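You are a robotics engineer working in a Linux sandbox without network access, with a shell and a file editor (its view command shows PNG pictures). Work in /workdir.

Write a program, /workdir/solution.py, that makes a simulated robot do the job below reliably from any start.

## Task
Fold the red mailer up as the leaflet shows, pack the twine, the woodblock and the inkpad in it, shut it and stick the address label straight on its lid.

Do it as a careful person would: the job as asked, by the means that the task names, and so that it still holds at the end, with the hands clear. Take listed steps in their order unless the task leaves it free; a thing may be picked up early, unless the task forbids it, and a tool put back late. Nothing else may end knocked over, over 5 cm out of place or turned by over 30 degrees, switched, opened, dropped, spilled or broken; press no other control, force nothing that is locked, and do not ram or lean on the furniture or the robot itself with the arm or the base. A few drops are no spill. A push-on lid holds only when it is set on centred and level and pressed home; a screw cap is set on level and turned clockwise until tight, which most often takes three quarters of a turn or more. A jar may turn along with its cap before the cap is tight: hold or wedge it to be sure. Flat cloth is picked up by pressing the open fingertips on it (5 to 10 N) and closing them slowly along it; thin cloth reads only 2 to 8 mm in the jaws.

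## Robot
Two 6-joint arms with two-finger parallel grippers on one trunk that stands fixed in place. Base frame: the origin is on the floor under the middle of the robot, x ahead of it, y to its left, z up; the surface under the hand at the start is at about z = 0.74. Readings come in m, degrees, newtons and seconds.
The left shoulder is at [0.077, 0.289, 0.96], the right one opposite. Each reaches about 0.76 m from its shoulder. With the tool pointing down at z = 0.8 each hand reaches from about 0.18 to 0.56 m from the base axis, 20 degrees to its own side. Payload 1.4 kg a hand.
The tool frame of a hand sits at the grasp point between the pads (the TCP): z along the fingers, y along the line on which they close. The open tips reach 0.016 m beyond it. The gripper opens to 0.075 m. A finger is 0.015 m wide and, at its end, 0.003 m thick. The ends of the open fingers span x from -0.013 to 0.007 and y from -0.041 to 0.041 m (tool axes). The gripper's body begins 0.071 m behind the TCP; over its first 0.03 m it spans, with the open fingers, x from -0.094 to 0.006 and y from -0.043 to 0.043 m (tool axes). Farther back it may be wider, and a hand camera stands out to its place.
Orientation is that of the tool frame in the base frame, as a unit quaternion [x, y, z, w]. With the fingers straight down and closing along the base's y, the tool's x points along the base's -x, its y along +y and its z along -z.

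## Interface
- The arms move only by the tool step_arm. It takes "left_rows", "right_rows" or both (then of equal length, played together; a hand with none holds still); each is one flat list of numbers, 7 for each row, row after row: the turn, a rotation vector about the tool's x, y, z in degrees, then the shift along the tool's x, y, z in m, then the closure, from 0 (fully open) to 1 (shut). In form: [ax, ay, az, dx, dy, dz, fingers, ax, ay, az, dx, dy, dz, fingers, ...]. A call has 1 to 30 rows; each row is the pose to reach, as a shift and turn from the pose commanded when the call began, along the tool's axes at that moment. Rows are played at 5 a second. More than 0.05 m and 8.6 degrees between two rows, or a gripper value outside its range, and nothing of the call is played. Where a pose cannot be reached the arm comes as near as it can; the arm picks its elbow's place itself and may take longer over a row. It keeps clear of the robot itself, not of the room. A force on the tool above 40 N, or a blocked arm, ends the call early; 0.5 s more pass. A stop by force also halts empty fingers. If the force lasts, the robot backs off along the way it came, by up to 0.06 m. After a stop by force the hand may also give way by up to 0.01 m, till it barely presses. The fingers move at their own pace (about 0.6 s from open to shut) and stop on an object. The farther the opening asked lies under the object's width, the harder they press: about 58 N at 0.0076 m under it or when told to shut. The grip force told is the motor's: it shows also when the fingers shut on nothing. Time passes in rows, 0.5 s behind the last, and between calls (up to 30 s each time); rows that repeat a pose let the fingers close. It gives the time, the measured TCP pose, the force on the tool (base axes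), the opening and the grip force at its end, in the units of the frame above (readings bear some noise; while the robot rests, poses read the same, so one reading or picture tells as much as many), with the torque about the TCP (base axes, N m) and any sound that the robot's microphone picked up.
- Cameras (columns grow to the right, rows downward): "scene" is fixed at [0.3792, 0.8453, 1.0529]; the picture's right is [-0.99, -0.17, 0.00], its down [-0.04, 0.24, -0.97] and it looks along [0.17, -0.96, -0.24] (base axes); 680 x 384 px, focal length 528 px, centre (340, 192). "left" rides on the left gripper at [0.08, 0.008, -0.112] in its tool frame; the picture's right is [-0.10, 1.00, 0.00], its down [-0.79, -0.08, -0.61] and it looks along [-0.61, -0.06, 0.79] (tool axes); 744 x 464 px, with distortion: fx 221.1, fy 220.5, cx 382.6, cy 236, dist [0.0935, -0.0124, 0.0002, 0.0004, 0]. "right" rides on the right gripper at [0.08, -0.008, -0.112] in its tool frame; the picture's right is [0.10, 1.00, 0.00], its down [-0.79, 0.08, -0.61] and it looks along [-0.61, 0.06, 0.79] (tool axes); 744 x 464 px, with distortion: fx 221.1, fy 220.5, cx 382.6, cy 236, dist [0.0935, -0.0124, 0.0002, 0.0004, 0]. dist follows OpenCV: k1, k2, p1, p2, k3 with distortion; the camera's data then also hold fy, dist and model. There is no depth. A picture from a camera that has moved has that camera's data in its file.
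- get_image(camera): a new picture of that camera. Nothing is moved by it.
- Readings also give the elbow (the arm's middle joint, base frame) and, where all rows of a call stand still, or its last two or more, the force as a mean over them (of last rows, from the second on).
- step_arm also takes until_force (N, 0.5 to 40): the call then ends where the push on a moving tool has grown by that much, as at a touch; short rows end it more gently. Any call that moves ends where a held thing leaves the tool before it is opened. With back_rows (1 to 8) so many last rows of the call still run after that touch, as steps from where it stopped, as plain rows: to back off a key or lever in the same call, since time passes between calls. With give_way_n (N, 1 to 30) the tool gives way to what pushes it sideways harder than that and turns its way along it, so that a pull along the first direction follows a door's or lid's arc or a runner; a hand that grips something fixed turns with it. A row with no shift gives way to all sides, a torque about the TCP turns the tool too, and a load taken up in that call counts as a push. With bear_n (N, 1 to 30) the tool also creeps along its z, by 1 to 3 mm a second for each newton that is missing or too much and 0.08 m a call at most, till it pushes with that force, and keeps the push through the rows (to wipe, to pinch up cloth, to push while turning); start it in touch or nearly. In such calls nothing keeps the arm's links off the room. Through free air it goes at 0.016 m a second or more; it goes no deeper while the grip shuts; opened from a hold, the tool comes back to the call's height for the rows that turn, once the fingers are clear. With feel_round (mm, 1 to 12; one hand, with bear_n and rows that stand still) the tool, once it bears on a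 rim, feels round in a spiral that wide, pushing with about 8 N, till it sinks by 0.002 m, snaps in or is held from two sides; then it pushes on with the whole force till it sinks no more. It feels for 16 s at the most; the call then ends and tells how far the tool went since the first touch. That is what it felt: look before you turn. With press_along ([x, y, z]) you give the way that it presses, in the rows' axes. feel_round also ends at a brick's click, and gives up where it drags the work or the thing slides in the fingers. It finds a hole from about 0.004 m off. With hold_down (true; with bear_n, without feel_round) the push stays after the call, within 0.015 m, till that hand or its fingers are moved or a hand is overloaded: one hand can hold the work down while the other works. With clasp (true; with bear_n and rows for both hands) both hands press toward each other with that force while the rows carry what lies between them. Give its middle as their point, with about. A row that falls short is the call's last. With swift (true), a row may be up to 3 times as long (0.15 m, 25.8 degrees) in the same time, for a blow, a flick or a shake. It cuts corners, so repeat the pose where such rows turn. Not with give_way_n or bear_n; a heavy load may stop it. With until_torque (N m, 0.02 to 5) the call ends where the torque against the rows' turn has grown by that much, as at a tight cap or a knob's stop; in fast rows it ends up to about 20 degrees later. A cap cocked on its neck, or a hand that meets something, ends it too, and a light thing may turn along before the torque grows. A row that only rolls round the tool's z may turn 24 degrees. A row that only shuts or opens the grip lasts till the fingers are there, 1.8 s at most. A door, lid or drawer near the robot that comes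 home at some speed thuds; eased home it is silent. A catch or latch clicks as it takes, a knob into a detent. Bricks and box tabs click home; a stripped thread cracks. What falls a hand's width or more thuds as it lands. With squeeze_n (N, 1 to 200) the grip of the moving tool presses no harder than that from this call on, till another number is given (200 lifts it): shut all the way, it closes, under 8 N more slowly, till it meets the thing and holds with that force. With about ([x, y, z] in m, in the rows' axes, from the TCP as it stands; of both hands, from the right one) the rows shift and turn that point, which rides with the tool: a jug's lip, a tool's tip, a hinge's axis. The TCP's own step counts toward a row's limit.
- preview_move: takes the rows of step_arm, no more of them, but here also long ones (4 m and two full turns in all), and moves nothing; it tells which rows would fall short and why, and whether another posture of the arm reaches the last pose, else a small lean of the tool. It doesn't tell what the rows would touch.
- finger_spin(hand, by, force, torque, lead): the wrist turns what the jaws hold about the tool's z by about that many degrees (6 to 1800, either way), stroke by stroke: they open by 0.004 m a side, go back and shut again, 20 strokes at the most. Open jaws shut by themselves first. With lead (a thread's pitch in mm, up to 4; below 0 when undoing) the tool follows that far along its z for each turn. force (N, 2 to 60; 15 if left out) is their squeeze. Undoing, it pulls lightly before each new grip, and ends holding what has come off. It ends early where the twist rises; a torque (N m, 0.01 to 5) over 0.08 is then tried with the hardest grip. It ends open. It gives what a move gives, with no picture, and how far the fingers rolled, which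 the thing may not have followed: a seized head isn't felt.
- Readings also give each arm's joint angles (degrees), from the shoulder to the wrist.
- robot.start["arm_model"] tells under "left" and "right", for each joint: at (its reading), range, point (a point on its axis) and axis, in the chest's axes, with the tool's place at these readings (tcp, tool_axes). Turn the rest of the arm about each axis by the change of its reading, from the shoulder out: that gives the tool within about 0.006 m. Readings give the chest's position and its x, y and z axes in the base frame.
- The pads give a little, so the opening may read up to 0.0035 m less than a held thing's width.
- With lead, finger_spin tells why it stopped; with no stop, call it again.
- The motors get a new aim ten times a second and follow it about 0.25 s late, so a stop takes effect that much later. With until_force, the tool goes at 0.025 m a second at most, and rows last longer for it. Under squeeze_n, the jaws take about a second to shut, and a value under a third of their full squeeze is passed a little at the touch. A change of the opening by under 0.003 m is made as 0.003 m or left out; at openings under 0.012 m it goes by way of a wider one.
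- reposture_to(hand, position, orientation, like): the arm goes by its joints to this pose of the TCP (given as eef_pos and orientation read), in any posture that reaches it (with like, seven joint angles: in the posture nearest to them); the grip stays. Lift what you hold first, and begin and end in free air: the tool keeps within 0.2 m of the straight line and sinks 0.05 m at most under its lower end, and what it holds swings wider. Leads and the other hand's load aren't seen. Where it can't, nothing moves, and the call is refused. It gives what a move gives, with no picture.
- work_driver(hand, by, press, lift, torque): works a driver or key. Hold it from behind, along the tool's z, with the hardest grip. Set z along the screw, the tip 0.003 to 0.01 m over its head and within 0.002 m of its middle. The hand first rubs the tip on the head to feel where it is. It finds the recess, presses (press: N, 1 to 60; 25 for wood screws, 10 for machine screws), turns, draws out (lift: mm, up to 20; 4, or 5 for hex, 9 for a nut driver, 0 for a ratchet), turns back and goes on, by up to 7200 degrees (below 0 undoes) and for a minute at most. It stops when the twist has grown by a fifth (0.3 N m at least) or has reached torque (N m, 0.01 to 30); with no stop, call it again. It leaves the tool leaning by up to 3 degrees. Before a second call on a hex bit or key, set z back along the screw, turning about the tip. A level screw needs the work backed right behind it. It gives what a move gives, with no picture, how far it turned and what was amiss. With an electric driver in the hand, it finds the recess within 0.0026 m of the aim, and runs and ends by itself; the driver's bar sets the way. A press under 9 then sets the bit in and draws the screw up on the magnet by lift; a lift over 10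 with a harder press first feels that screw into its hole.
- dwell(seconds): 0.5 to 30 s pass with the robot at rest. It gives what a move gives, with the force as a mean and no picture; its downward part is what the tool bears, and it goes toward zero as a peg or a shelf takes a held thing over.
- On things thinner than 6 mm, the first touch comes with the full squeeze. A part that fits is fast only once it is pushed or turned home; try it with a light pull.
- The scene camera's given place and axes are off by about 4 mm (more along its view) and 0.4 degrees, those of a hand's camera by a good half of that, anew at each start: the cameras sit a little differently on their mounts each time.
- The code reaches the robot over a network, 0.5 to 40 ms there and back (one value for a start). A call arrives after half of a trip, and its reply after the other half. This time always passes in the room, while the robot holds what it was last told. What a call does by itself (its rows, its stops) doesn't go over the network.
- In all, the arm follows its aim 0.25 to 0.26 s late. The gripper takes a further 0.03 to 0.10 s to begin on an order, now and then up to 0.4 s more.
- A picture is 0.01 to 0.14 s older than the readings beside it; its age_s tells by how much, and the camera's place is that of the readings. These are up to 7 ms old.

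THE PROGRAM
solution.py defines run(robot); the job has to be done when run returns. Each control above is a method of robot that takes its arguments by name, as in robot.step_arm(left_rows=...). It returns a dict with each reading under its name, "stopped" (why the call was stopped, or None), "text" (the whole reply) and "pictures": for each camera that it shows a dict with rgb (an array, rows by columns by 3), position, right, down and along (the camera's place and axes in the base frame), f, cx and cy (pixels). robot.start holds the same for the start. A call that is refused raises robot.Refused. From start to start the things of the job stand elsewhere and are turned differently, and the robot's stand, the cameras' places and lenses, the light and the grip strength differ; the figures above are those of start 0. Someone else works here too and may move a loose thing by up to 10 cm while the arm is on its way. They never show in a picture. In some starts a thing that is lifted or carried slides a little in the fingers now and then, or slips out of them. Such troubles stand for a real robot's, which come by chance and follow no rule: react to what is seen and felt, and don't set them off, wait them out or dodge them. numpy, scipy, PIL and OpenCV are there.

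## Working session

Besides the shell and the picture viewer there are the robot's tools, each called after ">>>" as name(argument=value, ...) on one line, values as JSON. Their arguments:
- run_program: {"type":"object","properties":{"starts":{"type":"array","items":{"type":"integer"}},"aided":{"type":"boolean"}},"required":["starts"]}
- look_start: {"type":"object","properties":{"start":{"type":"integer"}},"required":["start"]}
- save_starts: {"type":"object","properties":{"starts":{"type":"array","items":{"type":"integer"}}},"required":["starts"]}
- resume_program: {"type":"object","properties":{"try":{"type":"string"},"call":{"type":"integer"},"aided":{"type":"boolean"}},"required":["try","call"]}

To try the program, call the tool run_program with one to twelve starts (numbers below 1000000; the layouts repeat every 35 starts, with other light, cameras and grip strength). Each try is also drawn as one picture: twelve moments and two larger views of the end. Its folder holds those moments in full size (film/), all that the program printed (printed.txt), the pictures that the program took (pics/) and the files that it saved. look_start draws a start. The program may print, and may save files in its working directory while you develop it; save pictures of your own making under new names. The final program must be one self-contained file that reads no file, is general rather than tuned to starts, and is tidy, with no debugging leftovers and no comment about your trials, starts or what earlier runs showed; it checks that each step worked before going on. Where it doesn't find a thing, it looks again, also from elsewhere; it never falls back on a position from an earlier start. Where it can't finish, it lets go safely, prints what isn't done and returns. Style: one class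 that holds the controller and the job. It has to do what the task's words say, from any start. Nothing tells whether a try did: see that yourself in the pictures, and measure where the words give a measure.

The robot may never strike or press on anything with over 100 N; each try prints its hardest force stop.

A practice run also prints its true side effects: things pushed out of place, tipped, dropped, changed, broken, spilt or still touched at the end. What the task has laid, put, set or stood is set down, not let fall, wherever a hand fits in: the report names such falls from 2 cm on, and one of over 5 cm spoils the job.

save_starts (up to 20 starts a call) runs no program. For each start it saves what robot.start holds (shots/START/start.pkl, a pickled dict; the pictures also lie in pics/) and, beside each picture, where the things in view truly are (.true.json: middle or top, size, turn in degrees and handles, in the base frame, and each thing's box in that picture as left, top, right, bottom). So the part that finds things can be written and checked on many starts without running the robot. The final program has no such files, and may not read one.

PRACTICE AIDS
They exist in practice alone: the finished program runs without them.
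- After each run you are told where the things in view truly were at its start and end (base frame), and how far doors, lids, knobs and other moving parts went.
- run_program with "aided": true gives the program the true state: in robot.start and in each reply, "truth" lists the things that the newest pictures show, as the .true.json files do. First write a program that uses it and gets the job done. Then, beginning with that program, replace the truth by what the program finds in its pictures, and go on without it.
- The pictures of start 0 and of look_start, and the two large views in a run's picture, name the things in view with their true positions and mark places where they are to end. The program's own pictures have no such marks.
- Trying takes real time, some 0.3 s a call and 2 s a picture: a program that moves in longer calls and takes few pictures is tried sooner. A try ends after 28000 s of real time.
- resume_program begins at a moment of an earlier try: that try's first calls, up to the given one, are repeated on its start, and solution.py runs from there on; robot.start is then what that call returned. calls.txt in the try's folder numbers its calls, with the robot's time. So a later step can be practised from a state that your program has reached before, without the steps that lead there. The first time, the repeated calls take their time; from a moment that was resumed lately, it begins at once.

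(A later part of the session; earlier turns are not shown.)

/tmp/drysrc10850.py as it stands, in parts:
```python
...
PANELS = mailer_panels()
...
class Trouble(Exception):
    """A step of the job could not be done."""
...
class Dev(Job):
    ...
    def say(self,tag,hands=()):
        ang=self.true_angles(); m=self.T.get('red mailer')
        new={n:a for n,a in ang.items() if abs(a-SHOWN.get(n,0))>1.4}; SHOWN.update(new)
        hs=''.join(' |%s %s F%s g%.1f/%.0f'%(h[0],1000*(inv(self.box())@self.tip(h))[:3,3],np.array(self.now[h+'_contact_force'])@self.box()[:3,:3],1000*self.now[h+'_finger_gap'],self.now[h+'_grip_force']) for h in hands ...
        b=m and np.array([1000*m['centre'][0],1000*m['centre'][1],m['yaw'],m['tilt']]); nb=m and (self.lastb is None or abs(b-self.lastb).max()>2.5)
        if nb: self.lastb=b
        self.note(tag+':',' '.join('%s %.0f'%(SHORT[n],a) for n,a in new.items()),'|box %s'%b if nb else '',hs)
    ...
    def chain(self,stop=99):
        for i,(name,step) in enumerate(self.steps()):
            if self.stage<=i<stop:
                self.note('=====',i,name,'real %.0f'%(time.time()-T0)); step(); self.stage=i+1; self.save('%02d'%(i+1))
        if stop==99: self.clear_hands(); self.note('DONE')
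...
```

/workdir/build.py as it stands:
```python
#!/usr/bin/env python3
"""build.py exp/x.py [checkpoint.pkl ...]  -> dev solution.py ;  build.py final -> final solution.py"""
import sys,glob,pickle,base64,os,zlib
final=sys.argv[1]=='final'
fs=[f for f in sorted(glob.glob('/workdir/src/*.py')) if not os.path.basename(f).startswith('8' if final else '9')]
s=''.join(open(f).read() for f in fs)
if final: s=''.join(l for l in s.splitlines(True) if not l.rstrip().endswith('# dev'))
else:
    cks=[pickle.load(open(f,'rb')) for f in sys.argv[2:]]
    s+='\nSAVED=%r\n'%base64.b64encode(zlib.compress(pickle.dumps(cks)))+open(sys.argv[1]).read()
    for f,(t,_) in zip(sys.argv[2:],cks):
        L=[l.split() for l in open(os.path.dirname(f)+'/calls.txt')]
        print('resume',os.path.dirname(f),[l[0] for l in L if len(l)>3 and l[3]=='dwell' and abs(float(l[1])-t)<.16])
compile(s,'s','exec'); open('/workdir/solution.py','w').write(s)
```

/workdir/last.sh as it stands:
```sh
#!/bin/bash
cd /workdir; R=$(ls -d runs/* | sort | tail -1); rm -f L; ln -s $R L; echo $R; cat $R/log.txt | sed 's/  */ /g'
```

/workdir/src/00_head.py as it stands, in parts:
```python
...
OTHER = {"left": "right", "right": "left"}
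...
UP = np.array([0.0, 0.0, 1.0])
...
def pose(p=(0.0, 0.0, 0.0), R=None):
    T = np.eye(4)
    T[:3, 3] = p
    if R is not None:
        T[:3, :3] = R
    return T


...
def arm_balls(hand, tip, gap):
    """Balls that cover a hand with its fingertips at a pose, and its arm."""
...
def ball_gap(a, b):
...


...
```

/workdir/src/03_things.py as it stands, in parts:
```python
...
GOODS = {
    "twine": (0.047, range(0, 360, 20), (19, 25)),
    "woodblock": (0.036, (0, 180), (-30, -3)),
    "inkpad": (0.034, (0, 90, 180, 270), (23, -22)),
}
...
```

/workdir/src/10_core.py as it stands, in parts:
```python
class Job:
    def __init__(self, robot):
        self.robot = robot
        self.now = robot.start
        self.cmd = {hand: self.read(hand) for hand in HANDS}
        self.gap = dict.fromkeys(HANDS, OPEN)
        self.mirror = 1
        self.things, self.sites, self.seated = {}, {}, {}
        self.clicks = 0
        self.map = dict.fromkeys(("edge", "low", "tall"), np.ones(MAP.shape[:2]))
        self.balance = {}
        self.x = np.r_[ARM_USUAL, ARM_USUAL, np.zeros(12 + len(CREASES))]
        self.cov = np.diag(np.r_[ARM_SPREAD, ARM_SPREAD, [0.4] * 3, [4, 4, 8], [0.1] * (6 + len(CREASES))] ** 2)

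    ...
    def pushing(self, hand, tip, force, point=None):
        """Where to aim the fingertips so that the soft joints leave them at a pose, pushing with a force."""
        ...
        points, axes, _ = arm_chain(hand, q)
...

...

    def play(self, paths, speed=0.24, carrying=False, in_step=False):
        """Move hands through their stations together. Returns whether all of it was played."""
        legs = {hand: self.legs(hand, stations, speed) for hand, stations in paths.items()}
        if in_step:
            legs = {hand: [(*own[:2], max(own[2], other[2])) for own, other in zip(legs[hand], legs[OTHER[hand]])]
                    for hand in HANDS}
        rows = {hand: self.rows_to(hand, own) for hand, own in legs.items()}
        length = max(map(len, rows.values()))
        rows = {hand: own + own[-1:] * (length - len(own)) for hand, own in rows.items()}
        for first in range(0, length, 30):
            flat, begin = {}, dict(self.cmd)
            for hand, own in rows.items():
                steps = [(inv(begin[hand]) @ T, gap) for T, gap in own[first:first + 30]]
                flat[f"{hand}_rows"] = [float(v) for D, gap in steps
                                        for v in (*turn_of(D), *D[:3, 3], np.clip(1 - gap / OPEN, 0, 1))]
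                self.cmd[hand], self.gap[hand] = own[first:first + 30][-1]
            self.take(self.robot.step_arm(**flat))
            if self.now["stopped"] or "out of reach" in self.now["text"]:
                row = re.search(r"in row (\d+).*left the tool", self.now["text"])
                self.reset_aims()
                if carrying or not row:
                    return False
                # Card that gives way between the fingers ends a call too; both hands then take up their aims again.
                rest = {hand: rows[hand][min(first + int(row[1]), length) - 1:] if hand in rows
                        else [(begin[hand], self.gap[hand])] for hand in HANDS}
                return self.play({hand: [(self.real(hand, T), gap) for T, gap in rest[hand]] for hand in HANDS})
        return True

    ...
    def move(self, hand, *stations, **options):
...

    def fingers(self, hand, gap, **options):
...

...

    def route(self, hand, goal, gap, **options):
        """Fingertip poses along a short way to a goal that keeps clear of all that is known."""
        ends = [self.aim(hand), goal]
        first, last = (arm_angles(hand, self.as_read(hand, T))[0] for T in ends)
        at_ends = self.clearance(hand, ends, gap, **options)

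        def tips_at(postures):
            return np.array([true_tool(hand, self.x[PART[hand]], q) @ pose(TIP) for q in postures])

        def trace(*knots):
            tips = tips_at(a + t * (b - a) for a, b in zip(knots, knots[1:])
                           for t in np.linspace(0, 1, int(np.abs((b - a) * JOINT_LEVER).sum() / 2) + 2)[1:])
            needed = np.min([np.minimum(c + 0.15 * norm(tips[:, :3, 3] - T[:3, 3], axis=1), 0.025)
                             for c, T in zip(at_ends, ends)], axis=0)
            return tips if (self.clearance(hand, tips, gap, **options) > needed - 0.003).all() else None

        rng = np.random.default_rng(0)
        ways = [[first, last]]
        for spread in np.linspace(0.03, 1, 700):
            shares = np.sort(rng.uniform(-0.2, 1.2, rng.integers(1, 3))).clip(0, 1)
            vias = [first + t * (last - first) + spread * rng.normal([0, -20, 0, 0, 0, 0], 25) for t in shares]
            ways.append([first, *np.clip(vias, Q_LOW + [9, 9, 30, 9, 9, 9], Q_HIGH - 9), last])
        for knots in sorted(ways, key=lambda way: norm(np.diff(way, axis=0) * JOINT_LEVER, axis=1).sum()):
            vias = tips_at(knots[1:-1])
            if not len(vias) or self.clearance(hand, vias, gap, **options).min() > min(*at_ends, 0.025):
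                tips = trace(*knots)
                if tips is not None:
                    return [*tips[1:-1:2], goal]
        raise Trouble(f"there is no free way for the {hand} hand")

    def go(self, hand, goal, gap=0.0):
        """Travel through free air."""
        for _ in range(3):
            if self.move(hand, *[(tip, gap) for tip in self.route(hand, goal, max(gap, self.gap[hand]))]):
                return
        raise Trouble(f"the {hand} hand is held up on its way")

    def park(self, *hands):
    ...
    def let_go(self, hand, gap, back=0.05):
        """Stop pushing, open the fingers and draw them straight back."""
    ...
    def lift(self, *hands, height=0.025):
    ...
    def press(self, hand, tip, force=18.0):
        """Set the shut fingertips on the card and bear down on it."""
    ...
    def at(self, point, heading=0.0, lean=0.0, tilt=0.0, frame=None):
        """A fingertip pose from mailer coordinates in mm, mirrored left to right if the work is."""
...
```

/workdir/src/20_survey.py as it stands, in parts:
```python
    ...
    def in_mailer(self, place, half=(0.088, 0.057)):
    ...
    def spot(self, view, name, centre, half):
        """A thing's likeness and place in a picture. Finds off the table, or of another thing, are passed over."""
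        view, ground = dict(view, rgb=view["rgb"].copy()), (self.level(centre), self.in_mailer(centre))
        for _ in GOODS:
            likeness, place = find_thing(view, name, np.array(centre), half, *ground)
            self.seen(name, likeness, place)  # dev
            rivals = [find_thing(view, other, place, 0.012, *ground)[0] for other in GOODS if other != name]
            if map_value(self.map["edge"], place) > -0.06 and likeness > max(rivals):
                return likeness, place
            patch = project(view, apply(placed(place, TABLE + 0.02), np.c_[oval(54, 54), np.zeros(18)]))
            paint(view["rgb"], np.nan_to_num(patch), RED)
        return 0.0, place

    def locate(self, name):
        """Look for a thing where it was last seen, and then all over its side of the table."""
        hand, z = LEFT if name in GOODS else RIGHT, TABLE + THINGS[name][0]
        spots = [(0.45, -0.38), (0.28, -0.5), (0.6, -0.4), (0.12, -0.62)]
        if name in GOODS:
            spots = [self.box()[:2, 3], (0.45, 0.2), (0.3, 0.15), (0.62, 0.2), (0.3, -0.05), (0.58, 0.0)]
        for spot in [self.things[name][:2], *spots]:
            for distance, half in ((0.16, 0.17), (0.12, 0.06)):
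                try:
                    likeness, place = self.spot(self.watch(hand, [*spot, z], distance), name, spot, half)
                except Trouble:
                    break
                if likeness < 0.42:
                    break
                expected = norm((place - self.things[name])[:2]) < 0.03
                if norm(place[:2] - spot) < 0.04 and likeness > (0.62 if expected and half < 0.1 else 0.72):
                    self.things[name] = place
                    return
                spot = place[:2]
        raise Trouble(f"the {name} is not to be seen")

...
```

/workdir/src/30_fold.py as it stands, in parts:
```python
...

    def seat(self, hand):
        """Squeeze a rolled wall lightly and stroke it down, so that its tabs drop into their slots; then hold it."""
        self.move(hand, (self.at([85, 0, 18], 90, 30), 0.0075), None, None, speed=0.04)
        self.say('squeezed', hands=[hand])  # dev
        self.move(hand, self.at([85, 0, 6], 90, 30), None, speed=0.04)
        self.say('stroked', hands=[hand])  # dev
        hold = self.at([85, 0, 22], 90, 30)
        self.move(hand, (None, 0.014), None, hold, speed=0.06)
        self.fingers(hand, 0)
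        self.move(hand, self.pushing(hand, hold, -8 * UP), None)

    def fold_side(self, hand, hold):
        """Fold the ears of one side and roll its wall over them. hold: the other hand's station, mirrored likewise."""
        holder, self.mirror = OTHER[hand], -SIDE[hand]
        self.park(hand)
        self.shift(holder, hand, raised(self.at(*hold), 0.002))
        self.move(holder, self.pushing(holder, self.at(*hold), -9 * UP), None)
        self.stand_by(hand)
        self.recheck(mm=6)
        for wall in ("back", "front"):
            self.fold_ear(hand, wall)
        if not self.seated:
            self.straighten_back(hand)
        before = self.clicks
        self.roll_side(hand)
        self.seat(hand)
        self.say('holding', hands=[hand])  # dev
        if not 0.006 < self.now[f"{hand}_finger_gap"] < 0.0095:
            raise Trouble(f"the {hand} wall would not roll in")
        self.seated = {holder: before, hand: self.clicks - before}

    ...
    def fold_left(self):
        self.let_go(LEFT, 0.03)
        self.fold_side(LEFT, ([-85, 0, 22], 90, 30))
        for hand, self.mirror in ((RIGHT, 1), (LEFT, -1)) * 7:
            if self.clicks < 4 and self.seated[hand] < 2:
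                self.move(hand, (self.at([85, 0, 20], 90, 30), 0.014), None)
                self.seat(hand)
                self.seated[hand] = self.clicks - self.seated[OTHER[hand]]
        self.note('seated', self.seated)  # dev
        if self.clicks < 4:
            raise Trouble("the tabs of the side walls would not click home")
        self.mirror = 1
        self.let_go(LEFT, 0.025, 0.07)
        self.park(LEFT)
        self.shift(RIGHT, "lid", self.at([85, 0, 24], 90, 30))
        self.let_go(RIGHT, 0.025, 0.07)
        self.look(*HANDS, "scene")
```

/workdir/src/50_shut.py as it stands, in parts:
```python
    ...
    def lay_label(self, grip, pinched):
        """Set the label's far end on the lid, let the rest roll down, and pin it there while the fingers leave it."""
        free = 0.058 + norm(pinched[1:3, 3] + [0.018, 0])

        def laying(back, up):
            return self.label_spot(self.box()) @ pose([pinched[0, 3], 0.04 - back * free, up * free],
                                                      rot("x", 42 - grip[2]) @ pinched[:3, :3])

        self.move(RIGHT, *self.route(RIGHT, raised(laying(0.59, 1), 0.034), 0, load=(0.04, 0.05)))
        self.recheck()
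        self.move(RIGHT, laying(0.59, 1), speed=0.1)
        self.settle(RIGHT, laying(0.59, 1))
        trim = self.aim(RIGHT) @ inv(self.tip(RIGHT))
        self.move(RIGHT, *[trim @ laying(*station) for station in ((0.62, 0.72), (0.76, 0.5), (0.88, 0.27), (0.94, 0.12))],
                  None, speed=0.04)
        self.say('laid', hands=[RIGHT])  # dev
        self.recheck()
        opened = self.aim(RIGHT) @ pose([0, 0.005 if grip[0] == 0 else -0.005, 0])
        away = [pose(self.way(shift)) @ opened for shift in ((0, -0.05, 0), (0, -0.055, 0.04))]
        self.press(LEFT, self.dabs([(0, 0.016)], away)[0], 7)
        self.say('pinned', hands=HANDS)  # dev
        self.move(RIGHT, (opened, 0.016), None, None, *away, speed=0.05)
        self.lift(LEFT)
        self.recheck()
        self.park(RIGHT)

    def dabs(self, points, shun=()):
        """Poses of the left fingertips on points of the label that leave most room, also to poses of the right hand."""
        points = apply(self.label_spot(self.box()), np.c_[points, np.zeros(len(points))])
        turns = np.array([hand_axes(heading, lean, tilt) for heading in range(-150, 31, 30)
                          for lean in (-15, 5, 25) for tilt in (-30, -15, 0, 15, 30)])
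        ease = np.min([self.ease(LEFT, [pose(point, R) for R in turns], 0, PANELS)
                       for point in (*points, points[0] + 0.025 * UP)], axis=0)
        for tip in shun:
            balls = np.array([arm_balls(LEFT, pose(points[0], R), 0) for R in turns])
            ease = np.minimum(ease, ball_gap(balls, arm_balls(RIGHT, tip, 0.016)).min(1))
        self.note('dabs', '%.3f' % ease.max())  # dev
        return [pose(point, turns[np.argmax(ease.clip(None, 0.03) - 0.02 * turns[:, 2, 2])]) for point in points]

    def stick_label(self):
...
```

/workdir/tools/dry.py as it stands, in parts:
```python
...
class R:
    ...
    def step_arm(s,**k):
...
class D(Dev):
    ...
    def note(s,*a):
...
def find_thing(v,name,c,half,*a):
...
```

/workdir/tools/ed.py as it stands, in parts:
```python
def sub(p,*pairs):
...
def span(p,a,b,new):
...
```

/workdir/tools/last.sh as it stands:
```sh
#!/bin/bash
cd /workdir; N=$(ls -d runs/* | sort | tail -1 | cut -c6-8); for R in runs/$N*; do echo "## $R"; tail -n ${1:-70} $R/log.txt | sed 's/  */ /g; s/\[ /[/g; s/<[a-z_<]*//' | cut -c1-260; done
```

```bash
cd /workdir && cp -r src bak/src_073 && python3 - <<'E'
import sys; sys.path.insert(0,'tools')
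from ed import *
sub('10_core',
('''        self.things, self.sites, self.seated = {}, {}, {}
        self.clicks = 0
''','''        self.things, self.sites = {}, {}
        self.seated, self.clicks = False, 0
'''),
('def play(self, paths, speed=0.24, carrying=False, in_step=False):','def play(self, paths, speed=0.24, carrying=False, in_step=False, **options):'),
('self.robot.step_arm(**flat))','self.robot.step_arm(**flat, **options))'),
('def route(self, hand, goal, gap, **options):','def route(self, hand, goal, gap, berth=0.025, **options):'),
('np.minimum(c + 0.15 * norm(tips[:, :3, 3] - T[:3, 3], axis=1), 0.025)','np.minimum(c + 6 * berth * norm(tips[:, :3, 3] - T[:3, 3], axis=1), berth)'),
('.min() > min(*at_ends, 0.025):','.min() > min(*at_ends, berth):'),
('''        """Travel through free air."""
        for _ in range(3):
            if self.move(hand, *[(tip, gap) for tip in self.route(hand, goal, max(gap, self.gap[hand]))]):
                return
        raise Trouble(f"the {hand} hand is held up on its way")
''','''        """Travel through free air; if held up, give everything a wider berth."""
        for berth in (0.025, 0.055, 0.035, 0.02):
            with suppress(Trouble):
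                if self.move(hand, *[(tip, gap) for tip in self.route(hand, goal, max(gap, self.gap[hand]), berth)]):
                    return
            self.note('go failed', berth)  # dev
        raise Trouble(f"there is no free way for the {hand} hand")
'''))
span('30_fold','    def seat(self, hand):','    def fold_side(','''    def seat(self, hand):
        """Grip a rolled wall so lightly that the fingers slide down it and its tabs go home; then hold it."""
        self.move(hand, (self.at([85, 0, 19], 90, 30), 0), None, None, None, speed=0.04, squeeze_n=16)
        self.say('squeezed', hands=[hand])  # dev
        self.move(hand, self.at([85, 0, 5], 90, 30), None, speed=0.04)
        self.say('stroked', hands=[hand])  # dev
        hold = self.at([85, 0, 22], 90, 30)
        self.move(hand, (None, 0.014), None, hold, speed=0.06)
        self.fingers(hand, 0, squeeze_n=200)
        self.move(hand, self.pushing(hand, hold, -8 * UP), None)

''')
sub('30_fold',
('''        before = self.clicks
        self.roll_side''','''        self.roll_side'''),
('self.seated = {holder: before, hand: self.clicks - before}','self.seated = True'),
('''* 7:
            if self.clicks < 4 and self.seated[hand] < 2:''','''* 6:
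            if self.clicks < 4:'''),
('''                self.seated[hand] = self.clicks - self.seated[OTHER[hand]]
        self.note('seated', self.seated)  # dev
''',''))
sub('20_survey',
('''            rivals = [find_thing(view, other, place, 0.012, *ground)[0] for other in GOODS if other != name]
''','''            rivals = [1 if self.in_mailer(place) and norm((self.things[other] - place)[:2]) < 0.012
                      else find_thing(view, other, place, 0.012, *ground)[0] for other in GOODS if other != name]
'''),
('''        for spot in [self.things[name][:2], *spots]:
''','''        for spot in [self.things[name][:2], *spots]:
            last = self.things[name]
'''),
('''                expected = norm((place - self.things[name])[:2]) < 0.03
                if norm(place[:2] - spot) < 0.04 and likeness > (0.62 if expected and half < 0.1 else 0.72):
                    self.things[name] = place
                    return
                spot = place[:2]
''','''                expected = half < 0.1 and norm((place - last)[:2]) < 0.03
                if norm(place[:2] - spot) < 0.04 and likeness > (0.58 if expected else 0.72):
                    self.things[name] = place
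                    return
                spot, last = place[:2], place if likeness > 0.72 else last
'''))
sub('50_shut',
('''        for tip in shun:
            balls = np.array([arm_balls(LEFT, pose(points[0], R), 0) for R in turns])
            ease = np.minimum(ease, ball_gap(balls, arm_balls(RIGHT, tip, 0.016)).min(1))
''','''        balls = np.array([arm_balls(LEFT, pose(points[0], R), 0) for R in turns])
        balls[..., 3] += 0.2 * norm(balls[..., :3] - points[0], axis=-1).clip(None, 0.2) - 0.01
        for tip in shun:
            ease = np.minimum(ease, ball_gap(balls, arm_balls(RIGHT, tip, 0.016)).min(1))
'''),
('self.dabs([(0, 0.016)], away)[0]','self.dabs([(0, 0.016)], [opened, *away])[0]'))
E
cat tools/ed.py; sed -n '/def seat/,/def fold_side/p' src/30_fold.py | tail -5
cat > exp/sides.py <<'E'
def experiment(j):
    j.seated=bool(j.seated); j.chain(7)
E
python3 build.py exp/sides.py runs/073_start21/ck_05.pkl runs/073_start8/ck_05.pkl runs/073_start17/ck_05.pkl
```

```text
def sub(p,*pairs):
    p='/workdir/src/'+p+'.py'; s=open(p).read()
    for a,b in pairs:
        assert a in s,(p,a); s=s.replace(a,b)
    open(p,'w').write(s)
def span(p,a,b,new):
    p='/workdir/src/'+p+'.py'; s=open(p).read(); i=s.index(a); k=s.index(b,i) if b else len(s)
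    open(p,'w').write(s[:i]+new+s[k:])
        self.move(hand, (None, 0.014), None, hold, speed=0.06)
        self.fingers(hand, 0, squeeze_n=200)
        self.move(hand, self.pushing(hand, hold, -8 * UP), None)

    def fold_side(self, hand, hold):
resume runs/073_start21 ['211']
resume runs/073_start8 ['196']
resume runs/073_start17 ['206']
```

>>> resume_program(try="runs/073_start21", call=211, aided=true)

```text
start 21: the program ran to its end; ended at 545 s after 161 calls; force stops 0; side effects: kit box right side is still touched; kit box right inner is still touched; kit box left side is still touched; kit box left inner is still touched; picture: runs/074_start21/film.png
truly, at the start (base frame, m): red mailer middle [0.371, -0.085, 0.741], turned 70.0 degrees; twine middle [0.549, 0.146, 0.749], turned -103.0 degrees; red mailer inside top [0.368, -0.083, 0.743], turned 70.0 degrees; woodblock middle [0.333, 0.173, 0.749], turned 78.0 degrees; inkpad middle [0.579, 0.226, 0.749], turned 177.0 degrees; address label middle [0.515, -0.388, 0.815], turned -55.0 degrees; red mailer left outer wall middle [0.33, -0.195, 0.741], turned to -0.0 degrees (shut 90.0, open 0.0); red mailer left wall top middle [0.319, -0.225, 0.741], turned to 0.0 degrees (shut 90.0, open 0.0); red mailer left front ear middle [0.412, -0.217, 0.741], turned to -0.0 degrees (shut 90.0, open 0.0); red mailer left inner wall middle [0.308, -0.255, 0.741], turned to 0.0 degrees (shut 90.0, open 0.0); red mailer left back ear middle [0.254, -0.158, 0.741], turned to 0.0 degrees (shut 90.0, open 0.0); red mailer front wall middle [0.451, -0.115, 0.741], turned to 0.0 degrees (shut 90.0, open 0.0); red mailer back wall middle [0.291, -0.055, 0.741], turned to -0.0 degrees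 (shut 90.0, open 0.0); red mailer left lid wing middle [0.177, -0.117, 0.741], turned to 0.0 degrees (shut 90.0, open 0.0); red mailer right outer wall middle [0.412, 0.025, 0.741], turned to -0.0 degrees (shut 90.0, open 0.0); red mailer right front ear middle [0.489, -0.011, 0.741], turned to -0.0 degrees (shut 90.0, open 0.0)
truly, at the end (base frame, m): red mailer middle [0.44, -0.044, 0.741], turned -100.0 degrees; twine middle [0.516, 0.284, 0.749], turned 157.0 degrees; woodblock middle [0.329, 0.31, 0.749], turned 122.0 degrees; inkpad middle [0.579, 0.226, 0.749], turned 177.0 degrees; address label middle [0.515, -0.388, 0.815], turned -55.0 degrees; red mailer right inner wall middle [0.426, -0.125, 0.773], turned to 106.1 degrees (shut 90.0, open 0.0); red mailer right outer wall middle [0.425, -0.131, 0.771], turned to 90.0 degrees (shut 90.0, open 0.0); red mailer left inner wall middle [0.453, 0.036, 0.772], turned to 101.9 degrees (shut 90.0, open 0.0); red mailer left outer wall middle [0.454, 0.043, 0.771], turned to 89.8 degrees (shut 90.0, open 0.0); red mailer right front ear middle [0.393, -0.123, 0.77], turned to 89.6 degrees (shut 90.0, open 0.0); red mailer left wall top middle [0.454, 0.039, 0.8], turned to 78.5 degrees (shut 90.0, open 0.0); red mailer left front ear middle [0.421, 0.045, 0.77], turned to 89.5 degrees (shut 90.0, open 0.0); red mailer right wall top middle [0.425, -0.128, 0.8], turned to 74.1 degrees (shut 90.0, open 0.0); red mailer right back ear middle [0.458, -0.134, 0.77], turned to 89.6 degrees (shut 90.0, open 0.0); red mailer left back ear middle [0.486, 0.034, 0.77], turned to 89.5 degrees (shut 90.0, open 0.0); red mailer front wall middle [0.383, -0.035, 0.77], turned to 87.4 degrees (shut 90.0, open 0.0)
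truly, parts that move: red mailer left outer wall turns from 90 (shut) to 0 (open) degrees: -0 at the start, -0 to 90.5 on the way, 89.8 at the end; red mailer left wall top turns from 90 (shut) to 0 (open) degrees: 0 at the start, 0 to 90.2 on the way, 78.5 at the end; red mailer left front ear turns from 90 (shut) to 0 (open) degrees: -0 at the start, -35.3 to 163.1 on the way, 89.5 at the end; red mailer left inner wall turns from 90 (shut) to 0 (open) degrees: 0 at the start, 0 to 111.6 on the way, 101.9 at the end; red mailer left back ear turns from 90 (shut) to 0 (open) degrees: 0 at the start, -11.6 to 166.5 on the way, 89.5 at the end; red mailer front wall turns from 90 (shut) to 0 (open) degrees: 0 at the start, 0 to 150.8 on the way, 87.4 at the end; red mailer back wall turns from 90 (shut) to 0 (open) degrees: -0 at the start, -0.1 to 149.2 on the way, 83 at the end; red mailer left lid wing turns from 90 (shut) to 0 (open) degrees: 0 at the start, 0 to 0.1 on the way, 0.1 at the end
```

>>> resume_program(try="runs/073_start8", call=196, aided=true)

```text
start 8: the program ran to its end; ended at 474 s after 114 calls; force stops 0; side effects: none; picture: runs/075_start8/film.png
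truly, at the start (base frame, m): red mailer middle [0.47, -0.074, 0.741], turned -114.0 degrees; twine middle [0.405, 0.149, 0.749], turned -34.0 degrees; red mailer inside top [0.474, -0.075, 0.743], turned -114.0 degrees; woodblock middle [0.574, 0.284, 0.749], turned -128.0 degrees; inkpad middle [0.771, 0.209, 0.749], turned 106.0 degrees; address label middle [0.645, -0.359, 0.815], turned -66.0 degrees; red mailer right front ear middle [0.349, -0.14, 0.741], turned to -0.0 degrees (shut 90.0, open 0.0); red mailer right outer wall middle [0.422, -0.181, 0.741], turned to -0.0 degrees (shut 90.0, open 0.0); red mailer right wall top middle [0.409, -0.211, 0.741], turned to 0.0 degrees (shut 90.0, open 0.0); red mailer front wall middle [0.392, -0.039, 0.741], turned to 0.0 degrees (shut 90.0, open 0.0); red mailer right inner wall middle [0.396, -0.24, 0.741], turned to 0.0 degrees (shut 90.0, open 0.0); red mailer left front ear middle [0.438, 0.061, 0.741], turned to -0.0 degrees (shut 90.0, open 0.0); red mailer right back ear middle [0.503, -0.208, 0.741], turned to 0.0 degrees (shut 90.0, open 0.0); red mailer left outer wall middle [0.518, 0.034, 0.741], turned to -0.0 degrees (shut 90.0, open 0.0); red mailer left wall top middle [0.531, 0.063, 0.741], turned to 0.0 degrees (shut 90.0, open 0.0); red mailer back wall middle [0.548, -0.108, 0.741], turned to -0.0 degrees (shut 90.0, open 0.0)
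truly, at the end (base frame, m): red mailer middle [0.465, 0.0, 0.741], turned -100.0 degrees; twine middle [0.379, 0.296, 0.749], turned 86.0 degrees; woodblock middle [0.574, 0.284, 0.749], turned -128.0 degrees; inkpad middle [0.771, 0.209, 0.749], turned 106.0 degrees; address label middle [0.645, -0.359, 0.815], turned -66.0 degrees; red mailer right wall top middle [0.45, -0.084, 0.8], turned to 82.8 degrees (shut 90.0, open 0.0); red mailer right front ear middle [0.419, -0.079, 0.77], turned to 89.5 degrees (shut 90.0, open 0.0); red mailer right inner wall middle [0.451, -0.08, 0.772], turned to 96.6 degrees (shut 90.0, open 0.0); red mailer right outer wall middle [0.45, -0.087, 0.771], turned to 89.6 degrees (shut 90.0, open 0.0); red mailer front wall middle [0.408, 0.01, 0.77], turned to 89.1 degrees (shut 90.0, open 0.0); red mailer right lid wing middle [0.521, -0.11, 0.853], turned to -0.1 degrees (shut 90.0, open 0.0); red mailer lid middle [0.537, -0.013, 0.852], turned to -16.3 degrees (shut 90.0, open 0.0); red mailer back wall middle [0.521, -0.01, 0.771], turned to 89.0 degrees (shut 90.0, open 0.0); red mailer left wall top middle [0.479, 0.084, 0.8], turned to 81.5 degrees (shut 90.0, open 0.0); red mailer left inner wall middle [0.478, 0.08, 0.772], turned to 97.7 degrees (shut 90.0, open 0.0); red mailer tuck flap middle [0.56, -0.017, 0.929], turned to 1.0 degrees (shut 90.0, open 0.0)
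truly, parts that move: red mailer right front ear turns from 90 (shut) to 0 (open) degrees: -0 at the start, -46.3 to 162.6 on the way, 89.5 at the end; red mailer right outer wall turns from 90 (shut) to 0 (open) degrees: -0 at the start, -0 to 90.4 on the way, 89.6 at the end; red mailer right wall top turns from 90 (shut) to 0 (open) degrees: 0 at the start, -0.1 to 99.4 on the way, 82.8 at the end; red mailer front wall turns from 90 (shut) to 0 (open) degrees: 0 at the start, 0 to 153.6 on the way, 89.1 at the end; red mailer right inner wall turns from 90 (shut) to 0 (open) degrees: 0 at the start, 0 to 110.5 on the way, 96.6 at the end; red mailer left front ear turns from 90 (shut) to 0 (open) degrees: -0 at the start, -46.3 to 159.8 on the way, 89.5 at the end; red mailer right back ear turns from 90 (shut) to 0 (open) degrees: 0 at the start, -54.6 to 164.3 on the way, 89.5 at the end; red mailer left outer wall turns from 90 (shut) to 0 (open) degrees: -0 at the start, -0.7 to 90.4 on the way, 89.6 at the end
```

```bash
cd /workdir && cat > tools/seat.sh <<'E'
#!/bin/bash
cd /workdir; for s in "$@"; do for R in runs/$s*; do echo "## $R"; grep -E "squeezed|stroked|!!|holding|EXC" $R/log.txt | sed 's/  */ /g; s/\[ /[/g; s/|box [^]]*\]//; s/[LR][fb]e [0-9]* //g; s/<[a-z_<]*//' | cut -c1-150; done; done
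E
bash tools/seat.sh 074 075
```

```text
## runs/074_start21
[381] squeezed: Rtop 70 Rinner 104 |r [82 3 22] F[2 -1 0] g12.9/7
[382] stroked: Rtop 72 Rinner 108 |r [86 3 17] F[4 -12 26] g8.8/27
[387] holding: |r [84 -2 20] F[0 1 5] g8.4/58
[450] squeezed: Ltop 88 Linner 76 |l [-81 6 23] F[-2 -2 3] g19.4/11
[451] stroked: Ltop 86 Linner 78 |l [-82 7 18] F[-2 -8 20] g19.9/15
[455] holding: Ltop 69 Linner 111 Rtop 71 Rinner 109 |l [-85 2 21] F[2 3 7] g8.4/58
[457] squeezed: |r [85 0 19] F[-0 0 0] g8.6/36
[458] stroked: |r [87 -1 13] F[3 -11 30] g8.6/36
[465] squeezed: Rtop 68 Rinner 112 |l [-86 2 20] F[0 0 1] g8.6/35
[466] stroked: |l [-87 2 17] F[-2 -6 23] g8.6/35
[472] squeezed: |r [86 0 19] F[-0 -1 -0] g8.6/37
[474] stroked: |r [87 -1 12] F[3 -10 30] g8.6/37
[481] squeezed: |l [-85 -1 19] F[-1 -3 1] g8.8/22
[482] stroked: Ltop 75 Linner 105 |l [-87 -0 15] F[-4 -11 22] g8.9/23
[488] squeezed: Ltop 77 Linner 104 |r [85 -2 18] F[-1 1 5] g8.9/16
[489] stroked: Rtop 73 Rinner 107 |r [85 1 11] F[3 -6 17] g9.0/17
[496] squeezed: |l [-86 -2 19] F[-2 -3 0] g9.2/13
[497] stroked: Ltop 80 Linner 101 |l [-86 1 11] F[-2 -6 14] g9.2/12
[503] squeezed: |r [85 -1 19] F[2 -3 3] g9.1/12
[504] stroked: Rtop 76 Rinner 104 |r [86 2 10] F[2 -5 15] g9.1/12
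[511] squeezed: |l [-85 -1 21] F[-1 -4 1] g9.0/21
 !![512] heard: click, click seat
[512] stroked: |l [-86 -0 16] F[-2 -9 23] g9.1/22
[517] squeezed: Rtop 74 Rinner 106 |r [86 1 18] F[-0 -1 3] g9.1/12
[518] stroked: Rtop 76 Rinner 105 |r [86 3 9] F[3 -5 15] g9.1/13
[525] squeezed: |l [-86 -1 20] F[-1 -1 0] g9.0/18
[526] stroked: |l [-87 -0 15] F[-2 -9 19] g9.2/20
[532] squeezed: Rtop 74 Rinner 106 |r [86 0 19] F[0 -0 4] g8.8/30
[533] stroked: |r [87 -0 12] F[3 -10 30] g8.8/30
[540] squeezed: |l [-86 1 20] F[-0 0 3] g9.0/21
[541] stroked: |l [-87 1 16] F[-2 -10 22] g9.0/22
[545] EXC Trouble('the tabs of the side walls would not click home') ['experiment: j.seated=bool(j.seated); j.chain(7)', 'fold_left: raise Trouble("th
## runs/075_start8
[367] squeezed: Router 89 Rtop 98 Rinner 62 |r [80 5 23] F[-1 2 3] g21.6/14
[368] stroked: |r [80 6 17] F[1 -9 25] g22.2/17
[372] holding: back 87 Rtop 70 Rinner 110 |r [85 3 22] F[-2 5 8] g8.4/51
[435] squeezed: Louter 89 Ltop 97 Linner 64 |l [-80 5 23] F[-1 -3 3] g21.6/13
[436] stroked: |l [-81 6 17] F[-2 -8 23] g22.2/17
[442] holding: Ltop 70 Linner 110 |l [-85 3 22] F[-0 1 5] g8.7/38
[444] squeezed: |r [85 2 21] F[1 -1 2] g8.7/32
[445] stroked: Router 90 Rtop 72 Rinner 108 |r [87 1 16] F[4 -9 29] g8.7/33
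[451] squeezed: Rtop 77 Rinner 103 |l [-86 3 22] F[-3 -4 4] g9.0/17
 !![452] heard: click, click seat
[452] stroked: Louter 90 Ltop 81 Linner 99 |l [-86 4 15] F[-2 -8 20] g9.3/19
[457] squeezed: |r [86 -0 21] F[-1 -1 1] g9.0/18
 !![458] heard: click, click seat
[458] stroked: Rtop 82 Rinner 98 |r [87 2 13] F[2 -6 21] g9.0/19
```

```bash
cd /workdir && cat > exp/grip.py <<'E'
def experiment(j):
    def rows(gs):
        j.now=j.robot.step_arm(right_rows=[float(v) for g in gs for v in (0,0,0,0,0,0,1-g/75)])
        return '%.1f/%.0f'%(1000*j.now['right_finger_gap'],j.now['right_grip_force'])
    for a,b in (([14,14],[7.5]*3),([14,14],[7.5]),([14,14],[6.5]*3),([14,14],[6.5]),([20,20],[6.5]*3),([11,11],[6.5]*3),([14,14],[10,10,6.5,6.5]),([0,0],[6.5]*4),([0,0],[6.5]),([14,14],[8.5]*3)):
        out=[]
        for k in range(7):
            rows(a); out.append(rows(b)+'>'+rows(b[-1:]*3).split('/')[1])
        print(a,b,' '.join(out))
E
python3 build.py exp/grip.py runs/074_start21/ck_06.pkl runs/073_start8/ck_06.pkl; head -3 runs/074_start21/calls.txt | cut -c1-100
```

```text
resume runs/074_start21 ['261']
resume runs/073_start8 ['245']
1 2.7 s step_arm
2 6.5 s step_arm
3 6.5 s get_image
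```

>>> resume_program(try="runs/074_start21", call=261)

```text
start 21: the program ran to its end; ended at 696 s after 213 calls; force stops 0; side effects: kit box front is still touched; kit box right side is still touched; kit box right inner is still touched; picture: runs/076_start21/film.png
truly, at the start (base frame, m): red mailer middle [0.371, -0.085, 0.741], turned 70.0 degrees; twine middle [0.549, 0.146, 0.749], turned -103.0 degrees; red mailer inside top [0.368, -0.083, 0.743], turned 70.0 degrees; woodblock middle [0.333, 0.173, 0.749], turned 78.0 degrees; inkpad middle [0.579, 0.226, 0.749], turned 177.0 degrees; address label middle [0.515, -0.388, 0.815], turned -55.0 degrees; red mailer left outer wall middle [0.33, -0.195, 0.741], turned to -0.0 degrees (shut 90.0, open 0.0); red mailer left wall top middle [0.319, -0.225, 0.741], turned to 0.0 degrees (shut 90.0, open 0.0); red mailer left front ear middle [0.412, -0.217, 0.741], turned to -0.0 degrees (shut 90.0, open 0.0); red mailer left inner wall middle [0.308, -0.255, 0.741], turned to 0.0 degrees (shut 90.0, open 0.0); red mailer left back ear middle [0.254, -0.158, 0.741], turned to 0.0 degrees (shut 90.0, open 0.0); red mailer front wall middle [0.451, -0.115, 0.741], turned to 0.0 degrees (shut 90.0, open 0.0); red mailer back wall middle [0.291, -0.055, 0.741], turned to -0.0 degrees (shut 90.0, open 0.0); red mailer left lid wing middle [0.177, -0.117, 0.741], turned to 0.0 degrees (shut 90.0, open 0.0); red mailer right outer wall middle [0.412, 0.025, 0.741], turned to -0.0 degrees (shut 90.0, open 0.0); red mailer right front ear middle [0.489, -0.011, 0.741], turned to -0.0 degrees (shut 90.0, open 0.0)
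truly, at the end (base frame, m): red mailer middle [0.436, 0.053, 0.741], turned -80.0 degrees; twine middle [0.516, 0.284, 0.749], turned 157.0 degrees; red mailer inside top [0.44, 0.054, 0.743], turned -80.0 degrees; woodblock middle [0.329, 0.31, 0.749], turned 122.0 degrees; inkpad middle [0.579, 0.226, 0.749], turned 177.0 degrees; red mailer right inner wall middle [0.45, -0.027, 0.773], turned to 108.0 degrees (shut 90.0, open 0.0); red mailer right outer wall middle [0.451, -0.033, 0.771], turned to 90.3 degrees (shut 90.0, open 0.0); red mailer right front ear middle [0.419, -0.036, 0.77], turned to 89.8 degrees (shut 90.0, open 0.0); red mailer right wall top middle [0.45, -0.03, 0.801], turned to 72.1 degrees (shut 90.0, open 0.0); red mailer right back ear middle [0.485, -0.024, 0.772], turned to 89.9 degrees (shut 90.0, open 0.0); red mailer left front ear middle [0.355, 0.15, 0.769], turned to -13.6 degrees (shut 90.0, open 0.0); red mailer front wall middle [0.379, 0.043, 0.77], turned to 89.0 degrees (shut 90.0, open 0.0); red mailer left outer wall middle [0.415, 0.169, 0.742], turned to 0.6 degrees (shut 90.0, open 0.0); red mailer back wall middle [0.495, 0.064, 0.77], turned to 82.9 degrees (shut 90.0, open 0.0); red mailer left wall top middle [0.409, 0.201, 0.742], turned to 0.2 degrees (shut 90.0, open 0.0); red mailer right lid wing middle [0.534, -0.029, 0.852], turned to -0.1 degrees (shut 90.0, open 0.0)
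truly, parts that move: red mailer left outer wall turns from 90 (shut) to 0 (open) degrees: -0 at the start, -0 to 6.8 on the way, 0.6 at the end; red mailer left wall top turns from 90 (shut) to 0 (open) degrees: 0 at the start, 0 to 0.3 on the way, 0.2 at the end; red mailer left front ear turns from 90 (shut) to 0 (open) degrees: -0 at the start, -13.9 to -0 on the way, -13.6 at the end; red mailer left inner wall turns from 90 (shut) to 0 (open) degrees: 0 at the start, 0 to 0.2 on the way, 0.2 at the end; red mailer left back ear turns from 90 (shut) to 0 (open) degrees: 0 at the start, -11.6 to 0 on the way, -11.1 at the end; red mailer front wall turns from 90 (shut) to 0 (open) degrees: 0 at the start, 0 to 91.8 on the way, 89 at the end; red mailer back wall turns from 90 (shut) to 0 (open) degrees: -0 at the start, -0 to 92.4 on the way, 82.9 at the end; red mailer left lid wing turns from 90 (shut) to 0 (open) degrees: 0 at the start, 0 to 0.1 on the way, 0.1 at the end
```

```bash
cd /workdir && bash tools/last.sh 30
```

```text
## runs/076_start21
[14, 14] [7.5, 7.5, 7.5] 9.1/12>13 8.6/36>36 8.7/29>29 8.7/28>29 8.7/29>29 8.7/30>29 8.7/28>28
[14, 14] [7.5] 8.7/29>29 8.8/30>30 8.7/36>36 9.2/10>10 8.7/36>36 9.2/11>11 8.7/36>35
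[14, 14] [6.5, 6.5, 6.5] 8.7/34>35 8.7/35>35 8.7/35>35 8.7/35>35 8.7/35>34 8.7/37>36 8.7/36>36
[14, 14] [6.5] 8.7/36>35 8.7/35>36 8.7/35>35 8.7/35>35 8.7/34>34 8.7/35>35 8.7/37>36
[20, 20] [6.5, 6.5, 6.5] 8.7/36>36 8.7/36>35 8.7/35>36 8.7/36>36 8.7/36>36 8.7/36>36 8.7/35>36
[11, 11] [6.5, 6.5, 6.5] 8.7/35>36 8.7/36>36 8.7/36>36 8.7/35>35 8.7/35>36 8.7/35>36 8.7/35>34
[14, 14] [10, 10, 6.5, 6.5] 8.7/31>32 8.8/31>31 8.9/24>23 8.8/27>28 8.8/28>29 8.8/30>29 8.8/29>30
[0, 0] [6.5, 6.5, 6.5, 6.5] 8.8/30>29 8.8/30>29 8.8/29>30 8.8/29>30 8.8/30>30 8.8/29>30 8.8/29>30
[0, 0] [6.5] 8.8/29>29 8.8/30>29 8.8/30>29 8.8/29>29 8.8/30>29 8.8/30>30 8.8/29>29
[14, 14] [8.5, 8.5, 8.5] 9.2/10>10 8.8/23>24 8.9/18>18 8.7/26>26 9.0/18>19 9.2/7>7 9.3/5>5
[696] END real 405: 
 rel twi [-210 120 9] -123 t0 woo [-268 -59 9] -158 t0 ink [-142 172 9] -103 t0 add [451 3 75] 25 t0
```

```bash
cd /workdir && cat > exp/top.py <<'E'
def experiment(j):
    hand=RIGHT; j.mirror=1
    j.let_go(hand,0.016,0.06); j.say('free',hands=[hand])
    T=[(j.ease(hand,[j.at([83,0,61],h,l)],0,PANELS)[0],h,l) for h in(0,30,45,135,150,180) for l in(0,15,30)]
    print([(round(e*1000),h,l) for e,h,l in T])
    e,h,l=max(T,key=lambda t:min(t[0],.02)-abs(t[2])*1e-4)
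    tip=j.at([83,0,61],h,l)
    j.press(hand,tip,6); j.say('p6',hands=[hand])
    for f in(10,14,18,22,26):
        j.move(hand,j.pushing(hand,tip,-f*UP),None); j.say('p%d'%f,hands=[hand])
    j.lift(hand); j.say('up',hands=[hand])
E
python3 build.py exp/top.py runs/074_start21/ck_06.pkl runs/073_start8/ck_06.pkl
```

```text
resume runs/074_start21 ['261']
resume runs/073_start8 ['245']
```

>>> resume_program(try="runs/074_start21", call=261, aided=true)

```text
start 21: the program ran to its end; ended at 400 s after 12 calls; force stops 0; side effects: kit box front is still touched; picture: runs/077_start21/film.png
truly, at the start (base frame, m): red mailer middle [0.371, -0.085, 0.741], turned 70.0 degrees; twine middle [0.549, 0.146, 0.749], turned -103.0 degrees; red mailer inside top [0.368, -0.083, 0.743], turned 70.0 degrees; woodblock middle [0.333, 0.173, 0.749], turned 78.0 degrees; inkpad middle [0.579, 0.226, 0.749], turned 177.0 degrees; address label middle [0.515, -0.388, 0.815], turned -55.0 degrees; red mailer left outer wall middle [0.33, -0.195, 0.741], turned to -0.0 degrees (shut 90.0, open 0.0); red mailer left wall top middle [0.319, -0.225, 0.741], turned to 0.0 degrees (shut 90.0, open 0.0); red mailer left front ear middle [0.412, -0.217, 0.741], turned to -0.0 degrees (shut 90.0, open 0.0); red mailer left inner wall middle [0.308, -0.255, 0.741], turned to 0.0 degrees (shut 90.0, open 0.0); red mailer left back ear middle [0.254, -0.158, 0.741], turned to 0.0 degrees (shut 90.0, open 0.0); red mailer front wall middle [0.451, -0.115, 0.741], turned to 0.0 degrees (shut 90.0, open 0.0); red mailer back wall middle [0.291, -0.055, 0.741], turned to -0.0 degrees (shut 90.0, open 0.0); red mailer left lid wing middle [0.177, -0.117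, 0.741], turned to 0.0 degrees (shut 90.0, open 0.0); red mailer right outer wall middle [0.412, 0.025, 0.741], turned to -0.0 degrees (shut 90.0, open 0.0); red mailer right front ear middle [0.489, -0.011, 0.741], turned to -0.0 degrees (shut 90.0, open 0.0)
truly, at the end (base frame, m): red mailer middle [0.434, 0.055, 0.742], turned -80.0 degrees; twine middle [0.516, 0.284, 0.749], turned 157.0 degrees; red mailer inside top [0.438, 0.056, 0.743], turned -80.0 degrees; woodblock middle [0.329, 0.31, 0.749], turned 122.0 degrees; inkpad middle [0.579, 0.226, 0.749], turned 177.0 degrees; address label middle [0.515, -0.388, 0.815], turned -55.0 degrees; red mailer right wall top middle [0.449, -0.029, 0.8], turned to 85.9 degrees (shut 90.0, open 0.0); red mailer left front ear middle [0.353, 0.151, 0.769], turned to -13.9 degrees (shut 90.0, open 0.0); red mailer front wall middle [0.378, 0.045, 0.77], turned to 89.6 degrees (shut 90.0, open 0.0); red mailer right inner wall middle [0.448, -0.025, 0.772], turned to 93.4 degrees (shut 90.0, open 0.0); red mailer right outer wall middle [0.45, -0.032, 0.771], turned to 89.5 degrees (shut 90.0, open 0.0); red mailer right front ear middle [0.418, -0.034, 0.769], turned to 89.5 degrees (shut 90.0, open 0.0); red mailer right back ear middle [0.481, -0.023, 0.77], turned to 89.5 degrees (shut 90.0, open 0.0); red mailer right lid wing middle [0.523, -0.028, 0.853], turned to -0.3 degrees (shut 90.0, open 0.0); red mailer left outer wall middle [0.413, 0.171, 0.742], turned to 0.9 degrees (shut 90.0, open 0.0); red mailer lid middle [0.505, 0.068, 0.852], turned to -15.0 degrees (shut 90.0, open 0.0)
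truly, parts that move: red mailer left outer wall turns from 90 (shut) to 0 (open) degrees: -0 at the start, -0 to 0.9 on the way, 0.9 at the end; red mailer left wall top turns from 90 (shut) to 0 (open) degrees: 0 at the start, 0 to 0.3 on the way, 0.3 at the end; red mailer left front ear turns from 90 (shut) to 0 (open) degrees: -0 at the start, -13.9 to -0 on the way, -13.9 at the end; red mailer left inner wall turns from 90 (shut) to 0 (open) degrees: 0 at the start, 0 to 0 on the way, 0 at the end; red mailer left back ear turns from 90 (shut) to 0 (open) degrees: 0 at the start, 0 to 0 on the way, 0 at the end; red mailer front wall turns from 90 (shut) to 0 (open) degrees: 0 at the start, 0 to 89.6 on the way, 89.6 at the end; red mailer back wall turns from 90 (shut) to 0 (open) degrees: -0 at the start, -0 to 89.1 on the way, 89.1 at the end; red mailer left lid wing turns from 90 (shut) to 0 (open) degrees: 0 at the start, 0 to 0 on the way, 0 at the end
```

```bash
cd /workdir && bash tools/last.sh 30
```

```text
## runs/077_start21
[389] free: front 90 back 83 Lfe -14 Rfe 90 Rbe 90 Router 90 Rtop 72 Rinner 107 |r [83 -32 72] F[-3 4 -1] g16.4/0
[(11, 0, 0), (3, 0, 15), (-13, 0, 30), (15, 30, 0), (-26, 30, 15), (-21, 30, 30), (24, 45, 0), (1, 45, 15), (-16, 45, 30), (28, 135, 0), (39, 135, 15), (50, 135, 30), (17, 150, 0), (29, 150, 15), (51, 150, 30), (-5, 180, 0), (23, 180, 15), (51, 180, 30)]
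[394] p6: |r [85 -1 60] F[1 -4 6] g0.0/40
[395] p10: Rtop 78 Rinner 101 |r [84 -2 58] F[1 -4 7] g0.0/40
 !![396] heard: click, click experiment
[396] p14: back 84 Rtop 80 Rinner 99 |r [84 -1 57] F[2 -2 10] g0.0/39
[397] p18: back 88 Rtop 83 Rinner 96 |r [84 -2 57] F[-1 3 16] g0.0/40
[398] p22: |r [84 -2 56] F[2 -2 18] g0.0/39
[399] p26: Rtop 87 Rinner 93 |r [84 -2 55] F[2 -1 22] g0.0/40
[400] up: lid -15 |r [82 -3 79] F[1 -2 -0] g0.0/40
[400] END real 19: front 90 lid -15 Lfe -14 Rfe 90 Rbe 90 Router 90 Rtop 86 Rinner 93 
 rel twi [-211 121 9] -123 t0 woo [-269 -59 9] -158 t0 ink [-143 172 9] -103 t0 add [450 3 75] 25 t0
```

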